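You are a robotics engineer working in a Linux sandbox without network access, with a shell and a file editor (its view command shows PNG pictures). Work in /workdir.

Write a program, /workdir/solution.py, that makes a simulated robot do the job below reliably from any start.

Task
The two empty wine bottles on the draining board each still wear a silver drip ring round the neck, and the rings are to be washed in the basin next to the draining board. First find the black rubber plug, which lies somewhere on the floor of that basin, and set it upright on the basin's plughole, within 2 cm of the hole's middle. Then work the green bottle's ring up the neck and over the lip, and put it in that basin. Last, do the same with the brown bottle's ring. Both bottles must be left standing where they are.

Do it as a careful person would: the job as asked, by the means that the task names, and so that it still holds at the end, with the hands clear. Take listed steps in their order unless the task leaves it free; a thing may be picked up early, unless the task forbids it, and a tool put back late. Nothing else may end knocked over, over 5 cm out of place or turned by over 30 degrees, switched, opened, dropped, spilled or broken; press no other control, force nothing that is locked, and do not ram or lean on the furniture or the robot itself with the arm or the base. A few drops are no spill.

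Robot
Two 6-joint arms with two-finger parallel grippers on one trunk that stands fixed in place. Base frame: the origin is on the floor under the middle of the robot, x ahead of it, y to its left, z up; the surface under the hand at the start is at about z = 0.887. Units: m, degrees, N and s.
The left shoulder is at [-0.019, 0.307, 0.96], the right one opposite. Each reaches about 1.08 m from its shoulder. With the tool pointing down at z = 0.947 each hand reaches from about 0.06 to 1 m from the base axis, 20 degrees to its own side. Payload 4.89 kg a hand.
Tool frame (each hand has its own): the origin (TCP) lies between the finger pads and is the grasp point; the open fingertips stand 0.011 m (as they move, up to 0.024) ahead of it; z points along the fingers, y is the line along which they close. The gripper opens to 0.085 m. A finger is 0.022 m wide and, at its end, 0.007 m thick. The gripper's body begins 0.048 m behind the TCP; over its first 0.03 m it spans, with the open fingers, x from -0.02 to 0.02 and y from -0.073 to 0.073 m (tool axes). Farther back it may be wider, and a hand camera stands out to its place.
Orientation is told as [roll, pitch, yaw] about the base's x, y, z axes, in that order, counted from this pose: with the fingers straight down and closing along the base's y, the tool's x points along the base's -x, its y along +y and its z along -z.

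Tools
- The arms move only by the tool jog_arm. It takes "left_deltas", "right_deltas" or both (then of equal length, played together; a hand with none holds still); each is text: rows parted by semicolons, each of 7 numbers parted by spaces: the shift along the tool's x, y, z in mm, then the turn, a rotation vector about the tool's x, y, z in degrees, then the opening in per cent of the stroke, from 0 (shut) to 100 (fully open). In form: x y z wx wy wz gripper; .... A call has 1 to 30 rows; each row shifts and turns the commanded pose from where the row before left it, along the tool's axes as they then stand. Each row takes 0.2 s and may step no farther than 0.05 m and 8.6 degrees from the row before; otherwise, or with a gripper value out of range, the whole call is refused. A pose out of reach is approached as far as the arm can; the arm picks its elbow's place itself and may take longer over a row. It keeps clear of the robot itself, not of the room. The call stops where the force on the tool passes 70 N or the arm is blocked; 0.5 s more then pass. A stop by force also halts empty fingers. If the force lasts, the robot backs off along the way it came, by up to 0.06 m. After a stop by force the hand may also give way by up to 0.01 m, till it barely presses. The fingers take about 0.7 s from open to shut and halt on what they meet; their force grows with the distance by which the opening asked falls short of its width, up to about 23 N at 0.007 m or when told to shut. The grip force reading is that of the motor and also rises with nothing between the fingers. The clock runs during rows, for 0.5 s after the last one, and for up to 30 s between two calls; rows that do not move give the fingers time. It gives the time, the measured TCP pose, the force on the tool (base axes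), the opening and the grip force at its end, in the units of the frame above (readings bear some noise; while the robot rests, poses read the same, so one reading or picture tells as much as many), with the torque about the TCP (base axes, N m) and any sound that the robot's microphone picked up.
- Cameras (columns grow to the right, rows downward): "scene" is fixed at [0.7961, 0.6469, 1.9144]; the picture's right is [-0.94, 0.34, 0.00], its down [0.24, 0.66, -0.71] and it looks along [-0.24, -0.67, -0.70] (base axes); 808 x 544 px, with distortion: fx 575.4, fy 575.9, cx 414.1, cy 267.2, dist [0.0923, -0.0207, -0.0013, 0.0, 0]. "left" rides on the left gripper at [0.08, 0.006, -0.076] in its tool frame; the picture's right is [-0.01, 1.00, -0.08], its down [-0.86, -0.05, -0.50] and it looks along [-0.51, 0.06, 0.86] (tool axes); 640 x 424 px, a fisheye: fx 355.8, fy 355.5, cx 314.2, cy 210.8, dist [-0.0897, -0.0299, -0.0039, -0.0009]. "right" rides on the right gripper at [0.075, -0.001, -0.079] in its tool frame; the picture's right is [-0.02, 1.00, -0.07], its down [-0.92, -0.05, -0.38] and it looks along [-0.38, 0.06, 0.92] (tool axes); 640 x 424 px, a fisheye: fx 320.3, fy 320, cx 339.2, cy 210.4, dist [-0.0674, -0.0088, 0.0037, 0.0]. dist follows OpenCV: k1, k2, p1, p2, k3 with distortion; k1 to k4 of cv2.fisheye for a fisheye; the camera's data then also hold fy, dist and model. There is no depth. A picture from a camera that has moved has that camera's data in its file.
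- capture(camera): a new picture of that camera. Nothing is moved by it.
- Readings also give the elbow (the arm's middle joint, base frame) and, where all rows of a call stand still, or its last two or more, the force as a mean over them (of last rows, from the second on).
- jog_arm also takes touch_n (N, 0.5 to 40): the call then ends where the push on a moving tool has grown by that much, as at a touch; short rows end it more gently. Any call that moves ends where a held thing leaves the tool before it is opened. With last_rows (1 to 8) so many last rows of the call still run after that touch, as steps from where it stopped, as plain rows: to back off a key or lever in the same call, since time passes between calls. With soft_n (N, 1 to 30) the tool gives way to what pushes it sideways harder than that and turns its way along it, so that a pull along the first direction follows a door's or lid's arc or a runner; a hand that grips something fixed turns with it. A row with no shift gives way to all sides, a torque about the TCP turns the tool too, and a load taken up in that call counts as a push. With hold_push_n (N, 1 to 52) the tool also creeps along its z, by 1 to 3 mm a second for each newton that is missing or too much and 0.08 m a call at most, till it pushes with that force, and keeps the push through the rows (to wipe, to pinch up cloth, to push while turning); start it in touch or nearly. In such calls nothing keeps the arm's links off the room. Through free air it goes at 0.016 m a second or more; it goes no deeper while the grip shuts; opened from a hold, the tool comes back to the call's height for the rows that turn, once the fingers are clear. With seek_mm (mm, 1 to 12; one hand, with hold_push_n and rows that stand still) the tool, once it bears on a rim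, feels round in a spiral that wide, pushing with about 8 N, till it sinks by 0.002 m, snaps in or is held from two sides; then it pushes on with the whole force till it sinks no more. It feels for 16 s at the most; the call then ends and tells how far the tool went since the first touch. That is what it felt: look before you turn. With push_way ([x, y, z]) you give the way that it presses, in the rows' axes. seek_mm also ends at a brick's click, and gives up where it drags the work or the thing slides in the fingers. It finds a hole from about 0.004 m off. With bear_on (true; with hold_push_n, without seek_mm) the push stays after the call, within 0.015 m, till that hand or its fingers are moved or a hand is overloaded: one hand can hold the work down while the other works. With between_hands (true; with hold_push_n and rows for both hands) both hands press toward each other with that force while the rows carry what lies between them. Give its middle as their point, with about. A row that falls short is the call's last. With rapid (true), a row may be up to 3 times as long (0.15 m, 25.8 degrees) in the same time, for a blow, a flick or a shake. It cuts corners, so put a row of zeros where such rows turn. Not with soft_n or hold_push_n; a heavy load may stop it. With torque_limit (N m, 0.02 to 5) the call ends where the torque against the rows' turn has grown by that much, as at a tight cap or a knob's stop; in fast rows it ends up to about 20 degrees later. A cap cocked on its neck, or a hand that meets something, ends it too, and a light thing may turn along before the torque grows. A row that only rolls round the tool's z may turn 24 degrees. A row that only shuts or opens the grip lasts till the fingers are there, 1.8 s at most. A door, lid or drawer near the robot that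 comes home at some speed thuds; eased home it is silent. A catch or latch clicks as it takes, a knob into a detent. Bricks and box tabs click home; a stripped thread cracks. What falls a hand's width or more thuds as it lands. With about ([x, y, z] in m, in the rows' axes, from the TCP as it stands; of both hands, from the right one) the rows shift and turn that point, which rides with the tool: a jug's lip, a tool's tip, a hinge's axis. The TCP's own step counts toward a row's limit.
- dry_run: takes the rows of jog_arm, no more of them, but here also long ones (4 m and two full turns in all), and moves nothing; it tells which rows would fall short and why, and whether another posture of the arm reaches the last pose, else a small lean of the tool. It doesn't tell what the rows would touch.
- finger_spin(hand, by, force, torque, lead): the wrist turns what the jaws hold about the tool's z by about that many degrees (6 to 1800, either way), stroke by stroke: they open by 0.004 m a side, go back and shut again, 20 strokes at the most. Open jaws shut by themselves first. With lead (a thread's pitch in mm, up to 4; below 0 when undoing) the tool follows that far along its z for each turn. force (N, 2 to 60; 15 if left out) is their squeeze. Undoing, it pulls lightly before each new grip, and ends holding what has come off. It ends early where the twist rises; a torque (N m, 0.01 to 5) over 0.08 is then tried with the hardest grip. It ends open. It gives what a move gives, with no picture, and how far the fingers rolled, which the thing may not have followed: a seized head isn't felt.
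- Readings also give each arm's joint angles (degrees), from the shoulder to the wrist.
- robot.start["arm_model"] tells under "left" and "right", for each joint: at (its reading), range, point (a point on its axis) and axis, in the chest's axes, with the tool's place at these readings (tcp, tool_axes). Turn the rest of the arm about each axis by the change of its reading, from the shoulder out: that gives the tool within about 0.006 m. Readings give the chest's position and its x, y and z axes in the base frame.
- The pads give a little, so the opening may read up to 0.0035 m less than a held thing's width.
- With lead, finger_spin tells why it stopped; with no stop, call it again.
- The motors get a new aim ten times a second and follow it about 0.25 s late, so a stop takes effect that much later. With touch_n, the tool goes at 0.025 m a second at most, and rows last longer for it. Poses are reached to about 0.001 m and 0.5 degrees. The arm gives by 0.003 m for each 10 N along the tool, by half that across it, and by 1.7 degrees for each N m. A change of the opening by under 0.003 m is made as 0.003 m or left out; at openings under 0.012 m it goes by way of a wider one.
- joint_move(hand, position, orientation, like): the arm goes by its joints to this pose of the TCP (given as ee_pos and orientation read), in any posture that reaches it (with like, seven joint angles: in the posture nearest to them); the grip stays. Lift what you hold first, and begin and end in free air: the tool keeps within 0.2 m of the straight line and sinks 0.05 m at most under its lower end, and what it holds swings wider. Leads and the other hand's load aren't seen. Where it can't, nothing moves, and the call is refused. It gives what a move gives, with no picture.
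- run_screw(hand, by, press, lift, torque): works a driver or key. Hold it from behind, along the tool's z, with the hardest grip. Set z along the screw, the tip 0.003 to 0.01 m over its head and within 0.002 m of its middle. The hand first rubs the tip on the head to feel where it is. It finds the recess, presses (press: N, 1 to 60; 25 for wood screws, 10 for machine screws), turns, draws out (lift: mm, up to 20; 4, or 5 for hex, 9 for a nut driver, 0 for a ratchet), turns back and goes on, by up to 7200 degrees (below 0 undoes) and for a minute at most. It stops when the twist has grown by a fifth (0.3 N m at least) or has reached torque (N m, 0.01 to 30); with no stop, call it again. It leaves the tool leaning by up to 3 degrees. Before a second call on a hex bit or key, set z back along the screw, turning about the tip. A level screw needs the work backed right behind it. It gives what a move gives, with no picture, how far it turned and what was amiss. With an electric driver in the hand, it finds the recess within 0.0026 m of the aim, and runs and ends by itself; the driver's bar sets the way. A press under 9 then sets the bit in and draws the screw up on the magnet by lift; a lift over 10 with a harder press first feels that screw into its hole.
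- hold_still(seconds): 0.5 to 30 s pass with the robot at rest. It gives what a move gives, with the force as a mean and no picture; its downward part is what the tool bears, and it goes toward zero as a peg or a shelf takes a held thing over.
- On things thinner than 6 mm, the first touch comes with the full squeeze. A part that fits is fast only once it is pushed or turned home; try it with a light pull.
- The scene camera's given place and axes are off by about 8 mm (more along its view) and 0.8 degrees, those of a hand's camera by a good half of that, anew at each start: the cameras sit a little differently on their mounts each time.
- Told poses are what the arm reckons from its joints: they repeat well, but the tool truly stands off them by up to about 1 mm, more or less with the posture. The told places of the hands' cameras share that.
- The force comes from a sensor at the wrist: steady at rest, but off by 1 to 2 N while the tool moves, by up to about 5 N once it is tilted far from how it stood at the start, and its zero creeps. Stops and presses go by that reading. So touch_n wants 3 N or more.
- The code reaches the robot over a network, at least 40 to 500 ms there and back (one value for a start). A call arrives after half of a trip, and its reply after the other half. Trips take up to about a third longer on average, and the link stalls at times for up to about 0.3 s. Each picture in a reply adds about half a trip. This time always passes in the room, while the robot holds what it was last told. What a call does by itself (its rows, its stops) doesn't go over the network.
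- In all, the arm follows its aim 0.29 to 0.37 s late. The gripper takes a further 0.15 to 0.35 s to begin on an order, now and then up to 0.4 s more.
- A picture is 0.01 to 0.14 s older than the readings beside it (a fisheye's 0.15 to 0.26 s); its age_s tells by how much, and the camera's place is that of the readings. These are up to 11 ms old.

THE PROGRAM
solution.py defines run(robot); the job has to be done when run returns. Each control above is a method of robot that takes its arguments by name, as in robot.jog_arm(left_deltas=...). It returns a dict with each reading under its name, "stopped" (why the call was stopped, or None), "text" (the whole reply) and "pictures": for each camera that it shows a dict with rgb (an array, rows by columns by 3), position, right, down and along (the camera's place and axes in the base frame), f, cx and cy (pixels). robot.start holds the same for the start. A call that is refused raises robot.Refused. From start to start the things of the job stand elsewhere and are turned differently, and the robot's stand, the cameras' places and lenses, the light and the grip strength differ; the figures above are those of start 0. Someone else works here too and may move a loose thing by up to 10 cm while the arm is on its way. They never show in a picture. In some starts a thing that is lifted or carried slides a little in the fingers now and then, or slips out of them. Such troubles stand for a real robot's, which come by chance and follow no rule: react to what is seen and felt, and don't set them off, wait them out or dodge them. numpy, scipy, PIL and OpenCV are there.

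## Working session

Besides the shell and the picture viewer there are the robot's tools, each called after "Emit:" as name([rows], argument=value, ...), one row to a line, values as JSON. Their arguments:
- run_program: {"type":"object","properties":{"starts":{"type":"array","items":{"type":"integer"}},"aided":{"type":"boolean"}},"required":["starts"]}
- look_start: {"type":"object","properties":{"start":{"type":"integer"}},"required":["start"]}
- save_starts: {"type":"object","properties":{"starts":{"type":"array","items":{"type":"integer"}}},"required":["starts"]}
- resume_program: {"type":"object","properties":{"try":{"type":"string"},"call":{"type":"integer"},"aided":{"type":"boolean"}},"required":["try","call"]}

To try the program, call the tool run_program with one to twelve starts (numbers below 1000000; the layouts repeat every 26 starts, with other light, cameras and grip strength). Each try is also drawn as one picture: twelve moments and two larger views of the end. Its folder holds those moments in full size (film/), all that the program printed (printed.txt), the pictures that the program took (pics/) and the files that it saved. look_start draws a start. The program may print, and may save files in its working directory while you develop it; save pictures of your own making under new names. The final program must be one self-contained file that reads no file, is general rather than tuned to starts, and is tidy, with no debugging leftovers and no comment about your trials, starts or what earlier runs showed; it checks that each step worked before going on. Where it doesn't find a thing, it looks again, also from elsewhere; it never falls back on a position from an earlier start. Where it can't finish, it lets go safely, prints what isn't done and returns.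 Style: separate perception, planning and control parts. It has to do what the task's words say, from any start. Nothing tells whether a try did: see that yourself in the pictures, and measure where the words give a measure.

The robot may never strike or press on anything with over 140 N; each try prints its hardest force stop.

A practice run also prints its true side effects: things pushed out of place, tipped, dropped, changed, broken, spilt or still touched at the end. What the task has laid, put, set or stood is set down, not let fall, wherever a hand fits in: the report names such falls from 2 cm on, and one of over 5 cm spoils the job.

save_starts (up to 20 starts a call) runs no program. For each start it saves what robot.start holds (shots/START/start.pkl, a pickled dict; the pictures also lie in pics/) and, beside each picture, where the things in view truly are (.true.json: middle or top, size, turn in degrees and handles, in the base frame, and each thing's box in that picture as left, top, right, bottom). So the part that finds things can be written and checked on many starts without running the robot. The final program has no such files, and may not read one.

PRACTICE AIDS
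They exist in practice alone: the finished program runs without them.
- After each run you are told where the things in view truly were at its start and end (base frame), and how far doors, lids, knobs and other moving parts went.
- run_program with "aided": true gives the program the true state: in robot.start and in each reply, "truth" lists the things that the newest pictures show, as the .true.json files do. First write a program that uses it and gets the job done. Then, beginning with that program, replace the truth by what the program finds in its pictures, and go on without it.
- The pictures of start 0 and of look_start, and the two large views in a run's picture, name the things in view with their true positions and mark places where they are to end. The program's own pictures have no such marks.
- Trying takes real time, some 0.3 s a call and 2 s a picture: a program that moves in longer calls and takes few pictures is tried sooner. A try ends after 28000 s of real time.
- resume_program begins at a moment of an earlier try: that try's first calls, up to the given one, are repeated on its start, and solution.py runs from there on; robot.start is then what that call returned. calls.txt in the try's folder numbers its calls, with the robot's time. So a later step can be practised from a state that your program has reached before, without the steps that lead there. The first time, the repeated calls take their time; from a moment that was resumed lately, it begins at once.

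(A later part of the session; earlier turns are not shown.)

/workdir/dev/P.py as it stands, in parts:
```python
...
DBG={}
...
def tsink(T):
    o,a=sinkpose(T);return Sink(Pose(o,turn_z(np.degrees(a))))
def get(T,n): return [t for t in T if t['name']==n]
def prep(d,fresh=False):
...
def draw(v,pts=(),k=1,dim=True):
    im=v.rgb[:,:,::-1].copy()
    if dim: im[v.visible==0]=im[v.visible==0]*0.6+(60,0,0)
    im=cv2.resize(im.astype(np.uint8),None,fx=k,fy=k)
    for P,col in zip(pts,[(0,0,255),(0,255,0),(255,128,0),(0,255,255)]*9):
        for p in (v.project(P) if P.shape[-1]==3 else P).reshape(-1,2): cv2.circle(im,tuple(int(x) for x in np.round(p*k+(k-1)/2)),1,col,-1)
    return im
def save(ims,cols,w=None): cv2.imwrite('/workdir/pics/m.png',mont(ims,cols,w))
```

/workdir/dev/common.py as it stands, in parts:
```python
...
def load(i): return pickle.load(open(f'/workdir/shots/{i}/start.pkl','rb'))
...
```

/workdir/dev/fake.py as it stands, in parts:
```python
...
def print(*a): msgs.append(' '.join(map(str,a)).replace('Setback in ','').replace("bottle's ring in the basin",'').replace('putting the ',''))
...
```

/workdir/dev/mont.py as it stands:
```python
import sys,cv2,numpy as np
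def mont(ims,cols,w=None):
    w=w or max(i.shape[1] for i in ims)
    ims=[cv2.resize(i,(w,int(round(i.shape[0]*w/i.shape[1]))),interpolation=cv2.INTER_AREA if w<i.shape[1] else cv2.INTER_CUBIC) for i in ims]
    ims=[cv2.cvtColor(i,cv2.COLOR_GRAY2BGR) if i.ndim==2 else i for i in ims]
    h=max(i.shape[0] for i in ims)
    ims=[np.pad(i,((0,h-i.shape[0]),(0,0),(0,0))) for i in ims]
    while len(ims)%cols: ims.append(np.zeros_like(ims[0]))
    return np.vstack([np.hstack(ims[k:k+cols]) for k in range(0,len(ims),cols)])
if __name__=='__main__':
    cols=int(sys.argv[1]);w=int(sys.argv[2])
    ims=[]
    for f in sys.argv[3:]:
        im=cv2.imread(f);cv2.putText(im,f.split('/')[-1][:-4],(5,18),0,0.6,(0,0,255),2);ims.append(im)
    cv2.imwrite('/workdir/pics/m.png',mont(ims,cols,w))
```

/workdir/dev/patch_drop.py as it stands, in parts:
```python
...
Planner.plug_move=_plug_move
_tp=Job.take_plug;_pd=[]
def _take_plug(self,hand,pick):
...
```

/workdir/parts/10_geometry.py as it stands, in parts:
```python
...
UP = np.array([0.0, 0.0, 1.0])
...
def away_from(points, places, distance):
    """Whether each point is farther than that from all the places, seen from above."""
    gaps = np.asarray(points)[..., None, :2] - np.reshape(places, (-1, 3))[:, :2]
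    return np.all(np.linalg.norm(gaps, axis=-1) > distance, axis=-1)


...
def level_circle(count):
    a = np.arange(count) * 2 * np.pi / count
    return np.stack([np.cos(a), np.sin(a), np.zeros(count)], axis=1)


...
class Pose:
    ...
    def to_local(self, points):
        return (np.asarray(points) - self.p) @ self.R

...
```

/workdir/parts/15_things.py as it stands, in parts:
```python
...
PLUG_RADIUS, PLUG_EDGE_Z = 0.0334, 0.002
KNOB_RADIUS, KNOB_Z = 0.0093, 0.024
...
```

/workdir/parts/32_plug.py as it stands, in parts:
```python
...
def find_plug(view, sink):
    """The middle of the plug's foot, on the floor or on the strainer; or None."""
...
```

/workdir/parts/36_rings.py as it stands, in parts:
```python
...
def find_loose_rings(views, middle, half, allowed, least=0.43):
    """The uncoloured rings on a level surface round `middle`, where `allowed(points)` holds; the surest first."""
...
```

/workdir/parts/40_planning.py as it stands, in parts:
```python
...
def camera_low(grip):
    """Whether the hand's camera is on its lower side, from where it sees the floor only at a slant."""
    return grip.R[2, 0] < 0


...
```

```bash
cd /workdir; cat parts/40_planning.py; cat dev/P.py dev/show.py dev/endstate.py
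```

```text
# ======================================================================== planning

STROKE = 0.085
KNOB_AHEAD, KNOB_OPENING, PLUG_LIFT = 0.015, 0.05, 0.011
RING_AHEAD, RING_OPENING, LOOSE_GRIP_Z = 0.008, 0.068, 0.03
HOVER, OVER_LIP = 0.06, 0.055
LEAST_GAP, FAIR_GAP, AMPLE_GAP = 0.003, 0.015, 0.03


class Arm:
    """Kinematics of one arm, elbow up, and its shape as a set of balls."""

    def __init__(self, model, chest):
        point, axis = chest.to_base(model["point"]), np.array(model["axis"]) @ chest.R.T
        self.side = float(np.sign(axis[0][2]))
        self.base = point[0]
        self.upper, self.fore = (np.linalg.norm(np.cross(point[b] - point[a], axis[1]))
                                 for a, b in ((1, 3), (3, 4)))
        self.wrist = abs(dot(point[6] - point[5], axis[5]))
        self.hand = abs(dot(chest.to_base(model["tcp"]) - point[5], axis[6]))
        self.upper_offset, self.fore_offset, self.wrist_offset = (
            dot(point[k] - self.base, axis[1]) for k in (1, 4, 5))
        stops = np.delete(np.array(model["range"], float), 2, axis=0)
        self.low = np.maximum(stops[:, 0] + 6, [-70, -45, 14, -25, 30, -180])
        self.high = np.minimum(stops[:, 1] - 6, [70, 110, 145, 205, 150, 180])

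    def joints(self, poses):
        """Joint angles for the tool poses; a pose beyond reach gets a straight elbow."""
        p, R = np.array([pose.p for pose in poses]), np.array([pose.R for pose in poses])
        z = R[:, :, 2]
        wrist = p - self.hand * z - self.base
        away = np.maximum(np.hypot(wrist[:, 0], wrist[:, 1]), abs(self.wrist_offset))
        pan = np.arctan2(wrist[:, 1], wrist[:, 0]) - np.arcsin(self.wrist_offset / away)
        out = np.stack([np.cos(pan), np.sin(pan), 0 * pan], axis=1)
        across = np.cross(UP, out)
        link = unit(np.cross(z, across))
        r, h = dot(wrist - self.wrist * link, out), (wrist - self.wrist * link)[:, 2]
        cosine = (r * r + h * h - self.upper ** 2 - self.fore ** 2) / (2 * self.upper * self.fore)
        elbow = np.arccos(np.clip(cosine, -1, 1))
        lift = np.arctan2(r, h) - np.arctan2(self.fore * np.sin(elbow), self.upper + self.fore * np.cos(elbow))
        pitch = np.arctan2(-link[:, 2], dot(link, out))
        swing = np.arccos(np.clip(self.side * dot(z, across), -1, 1))
        roll = self.side * np.arctan2(dot(R[:, :, 1], link), -dot(R[:, :, 0], link))
        return np.degrees(np.stack([self.side * pan, lift, elbow, lift + elbow - pitch, swing, roll], axis=1))

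    def _chain(self, joints):
        """The links as (from, to, radius, number of balls), and the tool's places and axes."""
        pan, lift, bend, nod, swing, roll = np.radians(joints).T[:, :, None]
        out = np.hstack([np.cos(pan), self.side * np.sin(pan), 0 * pan])
        across = np.cross(UP, out)
        elbow = self.base + self.upper * (np.sin(lift) * out + np.cos(lift) * UP)
        end = elbow + self.fore * (np.sin(lift + bend) * out + np.cos(lift + bend) * UP)
        pitch = lift + bend - nod
        link = np.cos(pitch) * out - np.sin(pitch) * UP
        z = np.sin(swing) * np.cross(across, link) + np.cos(swing) * self.side * across
        x = -np.cos(roll) * link - self.side * np.sin(roll) * np.cross(z, link)
        upper, fore, cap = self.upper_offset * across, self.fore_offset * across, 0.025 * self.side * across
        knuckle = end + self.wrist_offset * across
        wrist = knuckle + self.wrist * link
        tool = wrist + self.hand * z
        links = [(self.base + upper, elbow + upper, 0.07, 7), (elbow + fore, elbow + upper + cap, 0.075, 4),
                 (elbow + fore, end + fore + 0.018 * unit(end - elbow), 0.06, 14),
                 (end + fore - cap, knuckle, 0.05, 7), (knuckle - 0.025 * link, wrist, 0.046, 6),
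                 (wrist - 0.025 * z, tool - 0.1 * z, 0.044, 7)]
        return links, tool, np.stack([x, np.cross(z, x), z], axis=2)

    def poses(self, joints):
        return [Pose(p, R) for p, R in zip(*self._chain(joints)[1:])]

    def rods(self, pose):
        """The arm at this tool pose, as an obstacle to the other."""
        links = self._chain(self.joints([pose]))[0]
        return [(a[0], b[0], r) for a, b, r, _ in links] + [(pose.backed(0.02).p, pose.backed(0.08).p, 0.09)]

    def parked(self):
        side = np.sign(self.base[1])
        return Pose(np.array([0.36, 0.38 * side, 1.33]), tool_axes(0, 20))

    def shape(self, joints, opening, tips=True):
        """Ball middles and radii for each posture, and the gap between the hand and its own arm."""
        links, p, R = self._chain(joints)
        half = opening / 2
        finger = [(0.045, -0.075, 0.025), (0.02 + 0.7 * half, -0.048, 0.022), (half + 0.006, -0.02, 0.013)]
        if tips:
            finger += [(half + 0.003, 0.008, 0.018), (0.0, 0.012, 0.03)]
        hand = np.array([(0.088, 0, -0.092, 0.028), (-0.05, 0, -0.1, 0.028), (0, 0, -0.072, 0.026)]
                        + [(0, side * y, z, r) for side in (-1, 1) for y, z, r in finger])
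        in_hand = p[:, None] + np.einsum("nij,kj->nki", R, hand[:, :3])
        middles = np.concatenate([np.linspace(a, b, n, axis=1) for a, b, _, n in links] + [in_hand], axis=1)
        radii = np.concatenate([np.full(n, r) for _, _, r, n in links] + [hand[:, 3]])
        own_gap = np.min([rod_distance(in_hand, a[:, None], b[:, None]) - r - hand[:, 3]
                          for a, b, r, _ in (links[0], links[2])], axis=(0, 2))
        return middles, radii, own_gap


def rod_distance(points, a, b):
    a, b = np.asarray(a), np.asarray(b)
    t = np.clip(dot(points - a, b - a) / (dot(b - a, b - a) + 1e-12), 0, 1)
    return np.linalg.norm(points - a - t[..., None] * (b - a), axis=-1)


def box_distance(points, low, high):
    d = np.maximum(np.asarray(low) - points, points - np.asarray(high))
    return np.linalg.norm(np.maximum(d, 0), axis=-1) + np.minimum(d.max(axis=-1), 0)


def bottle_rods(bottle, margin=0.003):
    """Body, ring and neck as rods with round ends."""
    return [(bottle.foot, bottle.foot + UP * 0.58 * bottle.height, bottle.radius + margin),
            (bottle.foot, bottle.ring + UP * 0.005, 1.1 * RING_RADIUS + margin),
            (bottle.foot, bottle.top - UP * 0.008, bottle.lip_radius + margin)]


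@dataclass
class Room:
    """What an arm has to keep clear of. Boxes are in the sink's frame, rods in the base frame."""
    sink: Sink
    boxes: list
    rods: list

    FITTINGS = (((-0.31, -0.70, -1.0), (-0.28, 0.72, 0.008)),   # raised front edge
                ((0.35, -2.00, -1.0), (1.00, 2.00, 2.0)),       # wall
                ((0.25, 0.07, 0.05), (0.40, 0.32, 0.24)),       # mixer
                ((0.30, 0.07, 0.05), (0.40, 0.32, 0.70)),       # pipes
                ((0.11, -0.04, 0.57), (0.40, 0.44, 1.30)),      # water heater
                ((0.29, -0.60, 0.48), (0.40, -0.40, 0.75)))     # socket
    SPOUT = ((0.31, 0.193, 0.06), (0.20, 0.155, 0.075), (0.125, 0.128, 0.08), (0.12, 0.128, 0.045))
    STAND = (((-0.03, 0, 0.8), (-0.03, 0, 1.7), 0.06), ((0.03, -0.5, 0.7), (0.03, 0.5, 0.7), 0.14))
    UNSEEN_BOARD = ((-0.29, -0.69, 0.0), (0.35, -0.20, 0.33))

    def distance(self, points):
        local = self.sink.frame.to_local(points)
        z, inset = local[..., 2], self.sink.inset(points)
        counter = np.where(z > 0, np.hypot(np.maximum(inset, 0), z), np.maximum(inset + 0.06 * z, z))
        gaps = [np.where(local[..., 0] < COUNTER_LOW[0], 1.0, counter)]
        gaps += [box_distance(local, *box) for box in (*self.FITTINGS, *self.boxes)]
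        gaps += [rod_distance(local, a, b) - 0.018 for a, b in zip(self.SPOUT, self.SPOUT[1:])]
        gaps += [rod_distance(points, a, b) - radius for a, b, radius in (*self.STAND, *self.rods)]
        return np.min(gaps, axis=0)


def worth(gap, ample=AMPLE_GAP):
    """What a gap counts for in choosing a grip: much while it is narrow, nothing more once it is ample."""
    return min(gap, ample) + 3 * min(gap - FAIR_GAP, 0) - (gap < LEAST_GAP)


class Planner:
    """Clear poses and paths for one arm in a room."""

    def __init__(self, arm, room):
        self.arm, self.room = arm, room

    def gaps(self, joints, opening=STROKE, tips=True):
        """For each posture the least gap to anything; -1 where the joints can't take it."""
        gaps = np.full(len(joints), -1.0)
        within = np.all((joints >= self.arm.low) & (joints <= self.arm.high), axis=1)
        if within.any():
            middles, radii, own_gap = self.arm.shape(joints[within], opening, tips)
            gaps[within] = np.minimum((self.room.distance(middles) - radii).min(axis=1), own_gap + 0.02)
        return gaps

    def pose_gaps(self, poses, shifts=((0, 0, 0),), opening=STROKE, tips=True):
        """For each pose the least gap over all its shifted copies."""
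        gaps = np.ones(len(poses))
        for shift in shifts:
            alive = np.flatnonzero(gaps > -0.01)
            if len(alive):
                joints = self.arm.joints([poses[k].shifted(np.asarray(shift)) for k in alive])
                gaps[alive] = np.minimum(gaps[alive], self.gaps(joints, opening, tips))
        return gaps

    def line_gap(self, start, goal, opening=STROKE, tips=True):
        return self.pose_gaps(start.steps_to(goal, 0.012, 4), opening=opening, tips=tips).min()

    def route(self, start, goal, opening):
        """Tool poses along a clear path, with as wide a berth as can be had; or None."""
        for widening, berth, patience in ((0.12, 0.045, 300), (0.04, 0.03, 600), (0.01, 0.02, 2000)):
            path = self._route(start, goal, opening, widening, berth, patience)
            if path:
                return path
        return None

    def _route(self, start, goal, opening, widening, berth, patience):
        """Straight, else by random trees in joint space; the gap widens from the ends to `berth`."""
        ends = np.clip(self.arm.joints([start, goal]), self.arm.low, self.arm.high)
        end_gaps = self.gaps(ends, opening)
        travel = np.radians([0.75, 0.7, 0.45, 0.25, 0.25, 0.1])

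        def way(a, b):
            return np.linalg.norm((a - b) * travel, axis=-1)

        def line(a, b):
            return np.linspace(a, b, int(way(a, b) / 0.015) + 2)

        def clear(joints):
            near_ends = [gap - 0.004 + widening * way(joints, end) for gap, end in zip(end_gaps, ends)]
            return bool(np.all(self.gaps(joints, opening) >= np.minimum(berth, np.minimum(*near_ends))))

        if clear(self.arm.joints(start.steps_to(goal, 0.012, 4))):
            return [goal]
        corners = self._grow_trees(ends, way, lambda a, b: clear(line(a, b)), patience)
        if corners is None:
            return None
        dense = np.concatenate([line(a, b)[1:] for a, b in zip(corners, corners[1:])])
        return thinned(start, self.arm.poses(dense)[:-1] + [goal])

    def _grow_trees(self, ends, way, joinable, patience):
        if joinable(*ends):
            return list(ends)
        dice = np.random.default_rng(0)
        low = np.maximum(ends.min(axis=0) - [20, 45, 30, 45, 25, 10], self.arm.low)
        high = np.minimum(ends.max(axis=0) + [20, 5, 40, 45, 25, 10], self.arm.high)
        trees = [[[ends[0]]], [[ends[1]]]]
        for turn in range(patience):
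            grown, other = trees[turn % 2], trees[1 - turn % 2]
            aim = dice.uniform(low, high)
            branch = min(grown, key=lambda path: way(path[-1], aim))
            tip = branch[-1] + (aim - branch[-1]) * min(1.0, dice.uniform(0.06, 0.3) / way(aim, branch[-1]))
            if not joinable(branch[-1], tip):
                continue
            grown.append(branch + [tip])
            partner = min(other, key=lambda path: way(path[-1], tip))
            if joinable(tip, partner[-1]):
                path = grown[-1] + partner[::-1]
                return self._straightened(path[::-1] if turn % 2 else path, joinable, dice)
        return None

    @staticmethod
    def _straightened(path, joinable, dice):
        for _ in range(60):
            i, j = sorted(dice.choice(len(path) - 1, 2, replace=False))
            a, b = (path[k] + dice.uniform() * (path[k + 1] - path[k]) for k in (i, j))
            if joinable(a, b):
                path = path[:i + 1] + [a, b] + path[j + 1:]
        return path

    def viewpoint(self, camera, target, distance, yaw, tilt):
        """The clear tool pose nearest to the wish whose camera (a pose in the tool) faces the target."""
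        sight = camera.R @ unit(np.array([0.0, -0.05, 1.0]))
        options = sorted(product((0, -15, 15, -30, 30, -50, 50), (0, 8, 16, 24, 34, -8, -16),
                                 (1, 0.9, 1.15, 0.8, 1.35)),
                         key=lambda o: abs(o[0]) / 30 + abs(o[1]) / 10 + abs(o[2] - 1) * 8)
        poses = []
        for turn, lean, scale in options:
            R = tool_axes(yaw + turn, tilt + lean)
            poses.append(Pose(target - R @ (camera.p + sight * distance * scale), R))
        good = np.flatnonzero(self.pose_gaps(poses) > AMPLE_GAP)
        return poses[good[0]] if len(good) else None

    def best_of(self, poses, heights, opening):
        """The poses, each reached from straight above, as (gap, pose); the best first."""
        gaps = self.pose_gaps(poses, np.outer(heights, UP), opening, tips=False)
        merit = np.minimum(gaps, AMPLE_GAP) - 2e-5 * np.abs(self.arm.joints(poses)[:, 5])
        return [(gaps[k], poses[k]) for k in np.argsort(-merit)]

    def knob_grips(self, plug, tilt):
        poses = [grip_on_knob(plug, tool_axes(yaw, tilt)) for yaw in range(-180, 180, 4)]
        return self.best_of(poses, (0, 0.02, 0.04, HOVER), KNOB_OPENING)

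    def plug_move(self, plug, goal, tilts=range(-10, -51, -4)):
        """(gap, pick, put): two grips of one tilt, so that the plug stays upright between them."""
        def merit(gap, pick, put):
            return worth(gap) - 0.012 * (pick.R[2, 2] + camera_low(pick)) - 2e-5 * np.linalg.norm(pick.turn_to(put))

        best = None
        for tilt in tilts:
            picks, puts = self.knob_grips(plug, tilt), self.knob_grips(goal, tilt)
            pairs = [(min(a[0], b[0]), a[1], b[1]) for a, b in product(picks[:12], puts[:30])]
            for gap, pick, put in sorted(pairs, key=lambda pair: -merit(*pair))[:30:2]:
                if best and merit(gap, pick, put) <= merit(*best):
                    break
                carried = put.raised(PLUG_LIFT)
                gap = min(gap, self.line_gap(pick.at_height(carried.p[2]), carried, 0.02, tips=False))
                if not best or merit(gap, pick, put) > merit(*best):
                    best = gap, pick, put
        return best

    def plug_move_nearer(self, plug, hole):
        """(gap, pick, put) to a spot beside the plughole, from where another grip can go on."""
        spots = (hole + 0.076 * heading(bearing(hole, plug) + turn) for turn in (0, 30, -30, 60, -60))
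        moves = (self.plug_move(plug, spot, (*range(-10, -51, -4), 10, 18, 26)) for spot in spots)
        return max(moves, key=lambda move: worth(move[0], FAIR_GAP) - 0.05 * move[2].p[0])

    def ring_grip(self, bottle):
        """(gap, yaw, tilt) of a grip from the side that can come in level and lift past the lip."""
        facing = bearing(self.arm.base, bottle.foot)
        options = list(product(facing + np.arange(-80, 81, 5), (45, 50, 55, 60, 66, 72, 80)))
        gaps = []
        for yaw, tilt in options:
            grip = grip_on_ring(bottle, yaw, tilt)
            way = grip.steps_to(stood_off(grip), 0.025, 5) + grip.steps_to(over_lip(grip, bottle), 0.03, 5)
            gaps.append(self.pose_gaps([grip] + way, tips=False).min())
        merit = [worth(gap, 0.045) - 5e-4 * tilt - 1e-4 * abs(yaw - facing) for gap, (yaw, tilt) in zip(gaps, options)]
        best = int(np.argmax(merit))
        return gaps[best], *options[best]

    def loose_grip(self, ring):
        """(gap, pose) of a grip from above across a loose ring's outside."""
        standing = ring.axis[2] > 0.5
        spot = ring.middle + UP * (LOOSE_GRIP_Z - RING_AHEAD - (RING_HEIGHT / 2 if standing else RING_RADIUS))
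        yaws = range(0, 360, 15) if standing else bearing((0, 0), ring.axis) + np.arange(0, 360, 90)
        grips = [self.best_of([Pose(spot, tool_axes(yaw, tilt)).backed(RING_AHEAD) for yaw in yaws],
                              (0, 0.03, HOVER), RING_OPENING)[0] for tilt in (0, 12, -12, 24, -24, 35, -35)]
        return max(grips, key=lambda grip: min(grip[0], 0.02))

    def ring_put(self, held, spots):
        """(gap, pose) that sets a ring, which was taken up by the grip `held`, on one of the spots."""
        wished = np.degrees(np.arctan2(-held.R[2, 0], -held.R[2, 2]))
        best, best_merit = (-1.0, None), -np.inf
        for tilt in sorted((-30, -20, -10, 0, 10, 18, 25, 30, 35), key=lambda t: abs(t - wished)):
            bonus = -5e-4 * abs(tilt - wished)
            if AMPLE_GAP + bonus <= best_merit or not spots:
                break
            axes = [tool_axes(yaw, tilt) for yaw in range(-180, 180, 15)]
            poses = [Pose(spot + 0.02 * UP - RING_AHEAD * R[:, 2], R) for spot in spots for R in axes]
            gap, pose = self.best_of(poses, (-0.004, 0.03, HOVER), RING_OPENING)[0]
            merit = worth(gap) + bonus
            if merit > best_merit:
                best, best_merit = (gap, pose), merit
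        return best


def free_floor(sink, rings):
    """Spots on the basin's floor that are well away from the plug and from these rings."""
    spots = sink.frame.to_base(list(product(np.linspace(-0.135, 0.135, 12), np.linspace(-0.115, 0.115, 11),
                                            [-BASIN_DEPTH])))
    return list(spots[away_from(spots, [sink.hole], 0.09) & away_from(spots, [ring.middle for ring in rings], 0.08)])


def free_counter(sink, bottles):
    """Spots on the counter beside the basin that are well away from the bottles."""
    spots = sink.frame.to_base([(x, -0.25, 0) for x in np.linspace(-0.2, 0.2, 17)])
    return list(spots[away_from(spots, [bottle.foot for bottle in bottles], 0.11)])


def camera_low(grip):
    """Whether the hand's camera is on its lower side, from where it sees the floor only at a slant."""
    return grip.R[2, 0] < 0


def grip_on_knob(plug, axes):
    return Pose(plug + UP * KNOB_Z, axes).backed(KNOB_AHEAD)


def grip_on_ring(bottle, yaw, tilt):
    return Pose(bottle.ring + 0.002 * UP, tool_axes(yaw, tilt)).backed(RING_AHEAD)


def stood_off(grip, share=1.0):
    """A pose on the way in to a grip from the side: share 1 is the stand-off, 0 the grip."""
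    return grip.shifted(share * (0.03 * UP - 0.11 * unit(grip.R[:, 2] * (1, 1, 0))))


def over_lip(grip, bottle, by=OVER_LIP):
    """The grip raised till the ring's middle is that far above the bottle's top."""
    return grip.shifted(bottle.top - bottle.ring + by * UP)


def thinned(start, poses):
    """The fewest of these close-set poses that still lie within one row of each other."""
    kept = [start]
    for pose, following in zip(poses, poses[1:]):
        if np.linalg.norm(following.p - kept[-1].p) > 0.04 or np.linalg.norm(kept[-1].turn_to(following)) > 8:
            kept.append(pose)
    return kept[1:] + [poses[-1]]


import glob,pickle,sys,os,time
DBG={}
for f in sorted(glob.glob('/workdir/parts/[1-4]*.py')): exec(compile(open(f).read(),f,'exec'))
from common import loadrun,load,truth,sinkpose
from mont import mont
np.set_printoptions(precision=1,suppress=True,linewidth=220)
RUNS=['005_start0','004_start1','005_start2','005_start3','005_start4','005_start5','005_start6','005_start8','005_start10','005_start11','005_start12','004_start13','005_start14','005_start15']
def tpose(r,h): return Pose(np.array(r[h+'_ee_pos']),Rotation.from_euler('xyz',r[h+'_orientation'],degrees=True).as_matrix()@TOOL_DOWN)
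def tsink(T):
    o,a=sinkpose(T);return Sink(Pose(o,turn_z(np.degrees(a))))
def get(T,n): return [t for t in T if t['name']==n]
def prep(d,fresh=False):
    S=loadrun(d);f=f'/tmp/mount_{d}.pkl'
    if fresh or not os.path.exists(f):
        pickle.dump({s['cam']:fit_mount(View(s['pic']),tpose(s['reading'],s['cam']),s['reading'][s['cam']+'_width']) for s in S[1:3]},open(f,'wb'))
    M=pickle.load(open(f,'rb'))
    for s in S:
        c=s['cam'];s['view']=View(s['pic'],M[c][0] if c in M else None)
        if c in M: s['tool']=tpose(s['reading'],c);s['width']=s['reading'][c+'_width'];hide_fingers(s['view'],s['tool'],s['width'])
    return S,M
def tags(S,*t,cam=None): return [s['view'] for s in S if s['tag'] in t and (cam is None or s['cam'] in cam)]
def draw(v,pts=(),k=1,dim=True):
    im=v.rgb[:,:,::-1].copy()
    if dim: im[v.visible==0]=im[v.visible==0]*0.6+(60,0,0)
    im=cv2.resize(im.astype(np.uint8),None,fx=k,fy=k)
    for P,col in zip(pts,[(0,0,255),(0,255,0),(255,128,0),(0,255,255)]*9):
        for p in (v.project(P) if P.shape[-1]==3 else P).reshape(-1,2): cv2.circle(im,tuple(int(x) for x in np.round(p*k+(k-1)/2)),1,col,-1)
    return im
def save(ims,cols,w=None): cv2.imwrite('/workdir/pics/m.png',mont(ims,cols,w))
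import sys
from common import *
from mont import mont
d,cols,w=sys.argv[1],int(sys.argv[2]),int(sys.argv[3]);sel=sys.argv[4:]
ims=[]
for dd in d.split(','):
  for s in loadrun(dd):
    if not sel or s['tag'] in sel or s['cam'] in sel or str(s['call']) in sel:
        im=s['pic']['rgb'][:,:,::-1].copy();cv2.putText(im,f"{dd[4:]} {s['call']} {s['tag']}",(5,25),0,0.8,(0,0,255),2);ims.append(im)
cv2.imwrite('/workdir/pics/m.png',mont(ims,cols,w))
from P import *
for d in sorted(glob.glob('/workdir/runs/'+sys.argv[1]+'_start*'),key=lambda f:int(f.split('start')[-1])):
    L=pickle.load(open(d+'/log.pkl','rb'));s=tsink(L[0][3]['truth'])
    T=[r['truth'] for n,t,k,r in L if n=='capture' and t=='survey_basin'][-1]
    B0=get(L[0][3]['truth'],'empty wine bottle');B1=get([r['truth'] for n,t,k,r in L if n=='capture'][-1],'empty wine bottle')
    print(d.split('/')[-1],[(t['name'][-4:],(1000*(s.frame.to_local(np.array(t['centre']))+UP*BASIN_DEPTH)).round().astype(int).tolist(),(1000*(np.array(t['foot_top_z'])-s.floor_z)).round().astype(int).tolist()) for t in T if t['name'] in('sink plug','napkin ring')],
      [round(1000*min(flat_distance(a['centre'],b['centre']) for a in B0),1) for b in B1], 'stops',[(i,t[:5]) for i,(n,t,k,r) in enumerate(L) if r.get('stopped') and t not in('put_ring','seat_plug')], 'Fmax',max(round(np.linalg.norm(r[h+'_force']),1) for n,t,k,r in L if 't' in r for h in('left','right')))
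```

```bash
cd /workdir; for s in 81 85 88; do echo == $s; cat runs/011_start$s/printed.txt | head -20 | cut -c1-170; done; cd dev; python - <<'E'
from P import *
for d in ('011_start81','011_start85'):
    L=pickle.load(open('/workdir/runs/'+d+'/log.pkl','rb'))
    print([(i,t) for i,(n,t,k,r) in enumerate(L) if n=='capture' and t in('pick_up','look_past_bottles')][:12])
E
```

```text
== 81
32 PLUG DROP 0.045
34 Setback in setting the plug on the plughole: what the fingers held slipped out
73 DROP mode 5
76 Setback in putting the green bottle's ring in the basin: what the fingers held slipped out
96 Setback in putting the green bottle's ring in the basin: the ring isn't where it was
116 Setback in putting the green bottle's ring in the basin: the ring isn't where it was
136 Setback in putting the green bottle's ring in the basin: the ring isn't where it was
156 Setback in putting the green bottle's ring in the basin: the ring isn't where it was
176 Setback in putting the green bottle's ring in the basin: the ring isn't where it was
196 Setback in putting the green bottle's ring in the basin: the ring isn't where it was
197 Not done: putting the green bottle's ring in the basin; checking the plug; putting the brown bottle's ring in the basin; checking the plug; checking that both bottles
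Traceback (most recent call last):
  File "solution.py", line 1592, in run
    finally: pickle.dump(_log,open('log.pkl','wb'));pickle.dump(DBG.notes,open('dbg.pkl','wb'))
                                                    ~~~~~~~~~~~^^^^^^^^^^^^^^^^^^^^^^^^^^^^^^^^
_pickle.PicklingError: Can't pickle <class '<run_path>.Ring'>: import of module '<run_path>' failed
== 85
32 PLUG DROP 0.045
34 Setback in setting the plug on the plughole: what the fingers held slipped out
73 DROP mode 5
76 Setback in putting the green bottle's ring in the basin: what the fingers held slipped out
96 Setback in putting the green bottle's ring in the basin: the ring isn't where it was
120 Setback in putting the green bottle's ring in the basin: the ring isn't where it was
140 Setback in putting the green bottle's ring in the basin: the ring isn't where it was
162 Setback in putting the green bottle's ring in the basin: the ring isn't where it was
196 Setback in putting the green bottle's ring in the basin: the ring isn't where it was
218 Setback in putting the green bottle's ring in the basin: the ring isn't where it was
219 Not done: putting the green bottle's ring in the basin; checking the plug; putting the brown bottle's ring in the basin; checking the plug; checking that both bottles
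Traceback (most recent call last):
  File "solution.py", line 1592, in run
    finally: pickle.dump(_log,open('log.pkl','wb'));pickle.dump(DBG.notes,open('dbg.pkl','wb'))
                                                    ~~~~~~~~~~~^^^^^^^^^^^^^^^^^^^^^^^^^^^^^^^^
_pickle.PicklingError: Can't pickle <class '<run_path>.Ring'>: import of module '<run_path>' failed
== 88
17 Setback in setting the plug on the plughole: the plug isn't where it was
28 Setback in setting the plug on the plughole: the plug isn't where it was
39 Setback in setting the plug on the plughole: the plug isn't where it was
50 Setback in setting the plug on the plughole: the plug isn't where it was
61 Setback in setting the plug on the plughole: the plug isn't where it was
72 Setback in setting the plug on the plughole: the plug isn't where it was
83 Setback in setting the plug on the plughole: the plug isn't where it was
84 Not done: setting the plug on the plughole; putting the green bottle's ring in the basin; checking the plug; putting the brown bottle's ring in the basin; checking the
Traceback (most recent call last):
  File "solution.py", line 1592, in run
    finally: pickle.dump(_log,open('log.pkl','wb'));pickle.dump(DBG.notes,open('dbg.pkl','wb'))
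                                                    ~~~~~~~~~~~^^^^^^^^^^^^^^^^^^^^^^^^^^^^^^^^
_pickle.PicklingError: Can't pickle <class '<run_path>.Ring'>: import of module '<run_path>' failed
[(91, 'look_past_bottles'), (93, 'look_past_bottles'), (95, 'pick_up'), (111, 'look_past_bottles'), (113, 'look_past_bottles'), (115, 'pick_up'), (131, 'look_past_bottles'), (133, 'look_past_bottles'), (135, 'pick_up'), (151, 'look_past_bottles'), (153, 'look_past_bottles'), (155, 'pick_up')]
[(91, 'look_past_bottles'), (93, 'look_past_bottles'), (95, 'pick_up'), (111, 'look_past_bottles'), (113, 'look_past_bottles'), (115, 'look_past_bottles'), (117, 'look_past_bottles'), (119, 'pick_up'), (135, 'look_past_bottles'), (137, 'look_past_bottles'), (139, 'pick_up'), (155, 'look_past_bottles')]
```

```bash
cd /workdir/dev; python show.py 011_start81,011_start85 3 520 91 93 95
```

```text
(no output)
```

View /workdir/pics/m.png

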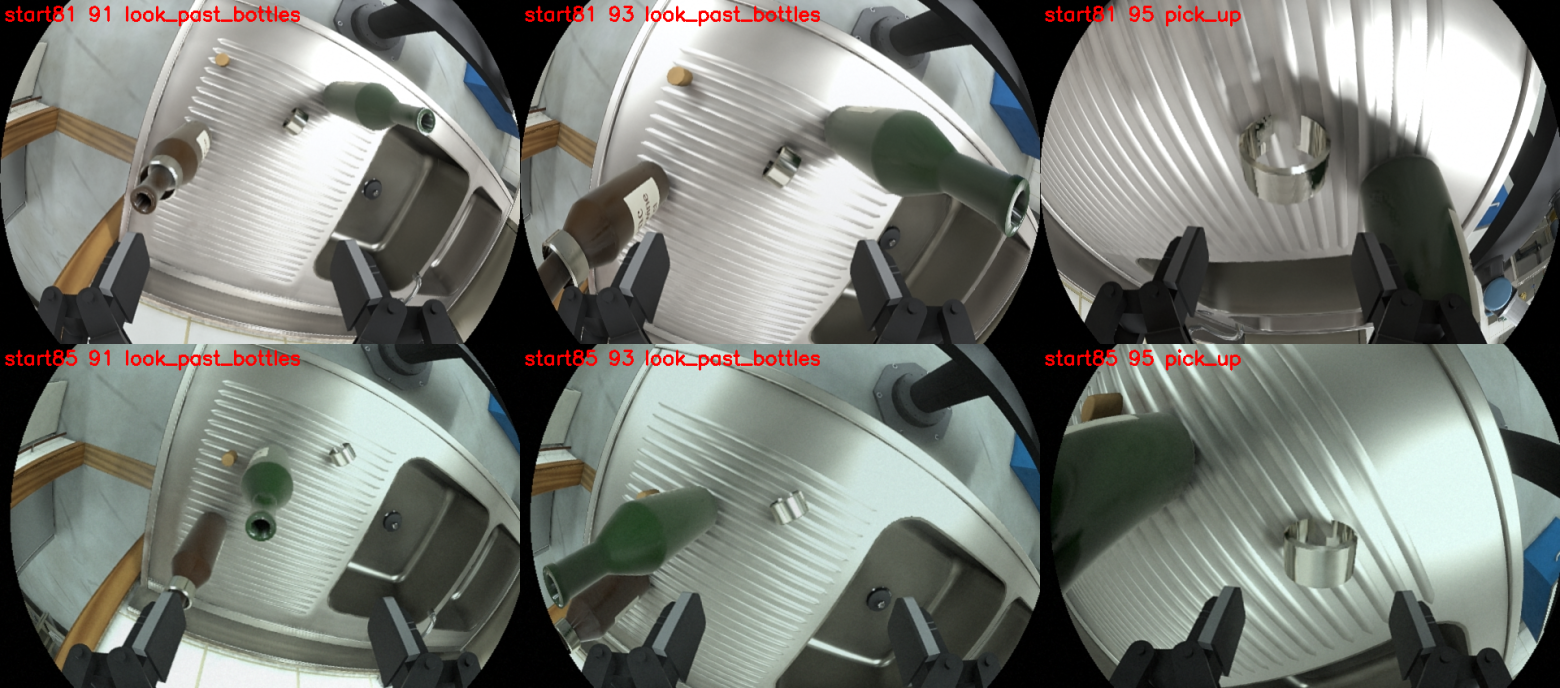

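```bash
cd /workdir/dev; cat > t_hover.py <<'E'
from P import *
for d in sorted(glob.glob('/workdir/runs/01[0-9]_start*')):
    d=d.split('/')[-1]
    L=pickle.load(open('/workdir/runs/'+d+'/log.pkl','rb'))
    if not any(t=='pick_up' for n,t,k,r in L): continue
    S,M=prep(d);sink=tsink(L[0][3]['truth'])
    for j,s in enumerate(S):
        if s['tag']!='pick_up': continue
        T=get(s['reading']['truth'],'napkin ring');t=min(T,key=lambda t:np.linalg.norm(np.array(t['centre'])-s['tool'].p));c=np.array(t['centre'])
        spot=np.append(c[:2],sink.rim_z);ok=lambda p:~away_from(p,[c],.03)
        a=find_loose_rings([S[j-2]['view'],S[j-1]['view']],spot,.01,ok,least=0);sa=DBG['loose'][:1]
        b=find_loose_rings([s['view']],spot,.01,ok,least=0);sb=DBG['loose'][:1]
        b=find_loose_rings([S[j-1]['view'],s['view']],spot,.01,ok,least=0);sc=DBG['loose'][:1]
        f=lambda q:[(round(float(x),2),(1000*(r.middle-c)).round().tolist()) for x,r in q]
        print(d,s['call'],'z',round(1000*(c[2]-sink.rim_z)),f(sa),f(sb),f(sc))
E
python t_hover.py
```

```text
010_start55 69 z 14 [(0.3, [-2.0, -2.0, 1.0])] [(0.69, [-2.0, -2.0, 1.0])] [(0.62, [-2.0, 0.0, 1.0])]
010_start55 316 z 21 [(0.14, [2.0, 14.0, 1.0])] [] []
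010_start57 216 z 233 [] [] []
010_start57 242 z 233 [(0.16, [6.0, 14.0, -211.0])] [] []
010_start57 266 z 233 [(0.22, [14.0, -18.0, -211.0])] [] []
010_start62 67 z 16 [(0.66, [-2.0, 0.0, -1.0])] [(0.64, [-2.0, 0.0, -1.0])] [(0.66, [-2.0, 0.0, -1.0])]
010_start62 91 z 16 [(0.72, [-2.0, 0.0, -1.0])] [(0.7, [-2.0, 0.0, -1.0])] [(0.7, [-2.0, 0.0, -1.0])]
010_start64 130 z 21 [(0.41, [-6.0, -2.0, 1.0])] [] [(0.21, [-14.0, -8.0, 1.0])]
011_start79 83 z 22 [(0.7, [2.0, -2.0, -0.0])] [(0.51, [4.0, 0.0, -0.0])] [(0.61, [2.0, -2.0, -0.0])]
011_start81 95 z 21 [(0.62, [2.0, -2.0, 1.0])] [(0.4, [-2.0, -2.0, 1.0])] [(0.5, [0.0, -2.0, 1.0])]
011_start81 115 z 21 [(0.52, [2.0, -2.0, 1.0])] [(0.4, [0.0, -2.0, 1.0])] [(0.45, [0.0, -2.0, 1.0])]
011_start81 135 z 21 [(0.6, [2.0, -2.0, 1.0])] [(0.41, [-2.0, 0.0, 1.0])] [(0.49, [0.0, -2.0, 1.0])]
011_start81 155 z 21 [(0.54, [-2.0, 0.0, 1.0])] [(0.38, [-2.0, 0.0, 1.0])] [(0.47, [-2.0, 0.0, 1.0])]
011_start81 175 z 21 [(0.59, [0.0, -2.0, 1.0])] [(0.4, [0.0, -2.0, 1.0])] [(0.48, [-2.0, 0.0, 1.0])]
011_start81 195 z 21 [(0.59, [0.0, -2.0, 1.0])] [(0.39, [-2.0, 0.0, 1.0])] [(0.49, [0.0, -2.0, 1.0])]
011_start83 109 z 20 [(0.59, [-2.0, -4.0, 2.0])] [(0.56, [-2.0, 0.0, 2.0])] [(0.55, [-2.0, 0.0, 2.0])]
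011_start85 95 z 19 [(0.49, [-2.0, 0.0, 3.0])] [(0.44, [-2.0, 0.0, 3.0])] [(0.43, [-2.0, -2.0, 3.0])]
011_start85 119 z 19 [(0.45, [-2.0, 2.0, 3.0])] [(0.45, [0.0, 0.0, 3.0])] [(0.47, [0.0, 0.0, 3.0])]
011_start85 139 z 19 [(0.5, [-2.0, 0.0, 3.0])] [(0.43, [-2.0, 0.0, 3.0])] [(0.43, [-2.0, -2.0, 3.0])]
011_start85 161 z 19 [(0.5, [-2.0, 2.0, 3.0])] [(0.42, [-2.0, 0.0, 3.0])] [(0.46, [0.0, 0.0, 3.0])]
011_start85 195 z 19 [(0.44, [-2.0, 0.0, 3.0])] [(0.4, [-2.0, 0.0, 3.0])] [(0.42, [-2.0, 0.0, 3.0])]
011_start85 217 z 19 [(0.46, [-4.0, 2.0, 3.0])] [(0.43, [-2.0, 0.0, 3.0])] [(0.44, [-2.0, 0.0, 3.0])]
011_start86 96 z 21 [(0.6, [-2.0, -2.0, 1.0])] [(0.51, [-2.0, 0.0, 1.0])] [(0.55, [-2.0, 0.0, 1.0])]
011_start90 95 z 21 [(0.57, [0.0, -2.0, 1.0])] [(0.58, [-2.0, 0.0, 1.0])] [(0.56, [0.0, -2.0, 1.0])]
011_start91 107 z 19 [(0.59, [0.0, 0.0, 3.0])] [(0.55, [-2.0, 2.0, 3.0])] [(0.57, [-2.0, 0.0, 3.0])]
011_start92 84 z 19 [(0.59, [-2.0, -2.0, 3.0])] [(0.54, [0.0, 4.0, 3.0])] [(0.53, [0.0, 2.0, 3.0])]
011_start92 140 z 19 [(0.63, [-2.0, -2.0, 3.0])] [(0.57, [0.0, 2.0, 3.0])] [(0.53, [-2.0, 0.0, 3.0])]
```

```bash
cd /workdir/dev; cat > t_low.py <<'E'
from P import *
ims=[]
for d in sorted(glob.glob('/workdir/runs/011_start*')):
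    d=d.split('/')[-1]
    L=pickle.load(open('/workdir/runs/'+d+'/log.pkl','rb'))
    S,M=prep(d);sink=tsink(L[0][3]['truth']);n=0
    for j,s in enumerate(S):
        if s['tag'] not in('take_plug',) or not (camera_low(s['tool']) or (d[-2:]=='83' and 25<s['call']<45)): continue
        n+=1
        if n>4: break
        T=get(s['reading']['truth'],'sink plug');p=find_plug(s['view'],sink)
        c=np.array(T[0]['centre']) if T else None
        tilt=np.degrees(np.arctan2(-s['tool'].R[2,0],-s['tool'].R[2,2]))
        print(d,s['call'],round(tilt),None if p is None or c is None else (1000*(p-c))[:2].round(1),np.round(DBG['plug'],2).tolist(), T and np.round(1000*(np.array(T[0]['foot_top_z'])-sink.floor_z)), T and np.round(1000*s['tool'].to_local(np.append(c[:2],T[0]['foot_top_z'][1]))))
        if d[-2:] in('88','91','83'):
            im=draw(s['view'],[] if p is None else [p+UP*KNOB_Z+KNOB_RADIUS*level_circle(20),p+PLUG_RADIUS*level_circle(40)],dim=False);cv2.putText(im,f"{d[4:]} {s['call']}",(5,25),0,0.8,(0,0,255),2);ims.append(im)
save(ims,4,400)
E
python t_low.py
```

```text
011_start81 11 10 [-1.4  0.4] [0.82, 0.21] [ 1. 30.] [ 9. -1. 68.]
011_start81 14 10 None [0.27, 0.18] [ 1. 30.] [ 1. -0.  9.]
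011_start83 27 -14 [-0.   1.7] [0.86, 0.1] [-0. 36.] [-12.   1.  68.]
011_start83 30 -14 None [0.25, 0.24] [ 1. 30.] [-61.  51.   2.]
011_start83 39 10 [1.2 0.1] [0.86, 0.14] [ 1. 30.] [10. -0. 69.]
011_start83 42 10 [-4.8 -3.2] [0.34, 0.09] [ 1. 30.] [-0.  0. 10.]
011_start85 11 26 [-1.9  2.7] [0.54, 0.1] [ 0. 29.] [23. -0. 66.]
011_start85 14 26 [-0.9 -7.1] [0.44, 0.13] [ 0. 29.] [-1. -2. 11.]
011_start86 11 18 [ 2.7 -3.1] [0.55, 0.08] [ 1. 30.] [18. -3. 65.]
011_start86 14 18 [ 5.6 -3.9] [0.38, 0.26] [ 1. 30.] [-5.  1. 10.]
011_start88 11 18 [ 4.5 -1.8] [0.52, 0.07] [ 1. 30.] [18. -2. 67.]
011_start88 14 18 [ -15.1 -154.8] [0.6, 0.29] [ 1. 30.] [-6. -1. 12.]
011_start88 22 18 [ 0. -0.] [0.54, 0.06] [ 1. 30.] [17. -3. 68.]
011_start88 25 18 [ -13.2 -151. ] [0.59, 0.32] [ 1. 30.] [-7.  2. 12.]
011_start90 11 18 [0.2 0.3] [0.56, 0.2] [ 1. 30.] [16.  1. 65.]
011_start90 14 18 None [0.21, 0.1] [ 1. 30.] [-1.  1.  8.]
011_start91 11 26 [ 2.5 -3.4] [0.65, 0.2] [ 0. 29.] [25.  1. 64.]
011_start91 14 26 [ 6.7 -0.7] [0.34, 0.03] [ 0. 29.] [ 51.  69. -16.]
011_start91 23 26 [ 4.1 -1.7] [0.58, 0.03] [ 0. 29.] [25. -1. 64.]
011_start91 26 26 [ 7.6 -3.9] [0.35, 0.2] [ 0. 29.] [-6.  2. 12.]
```

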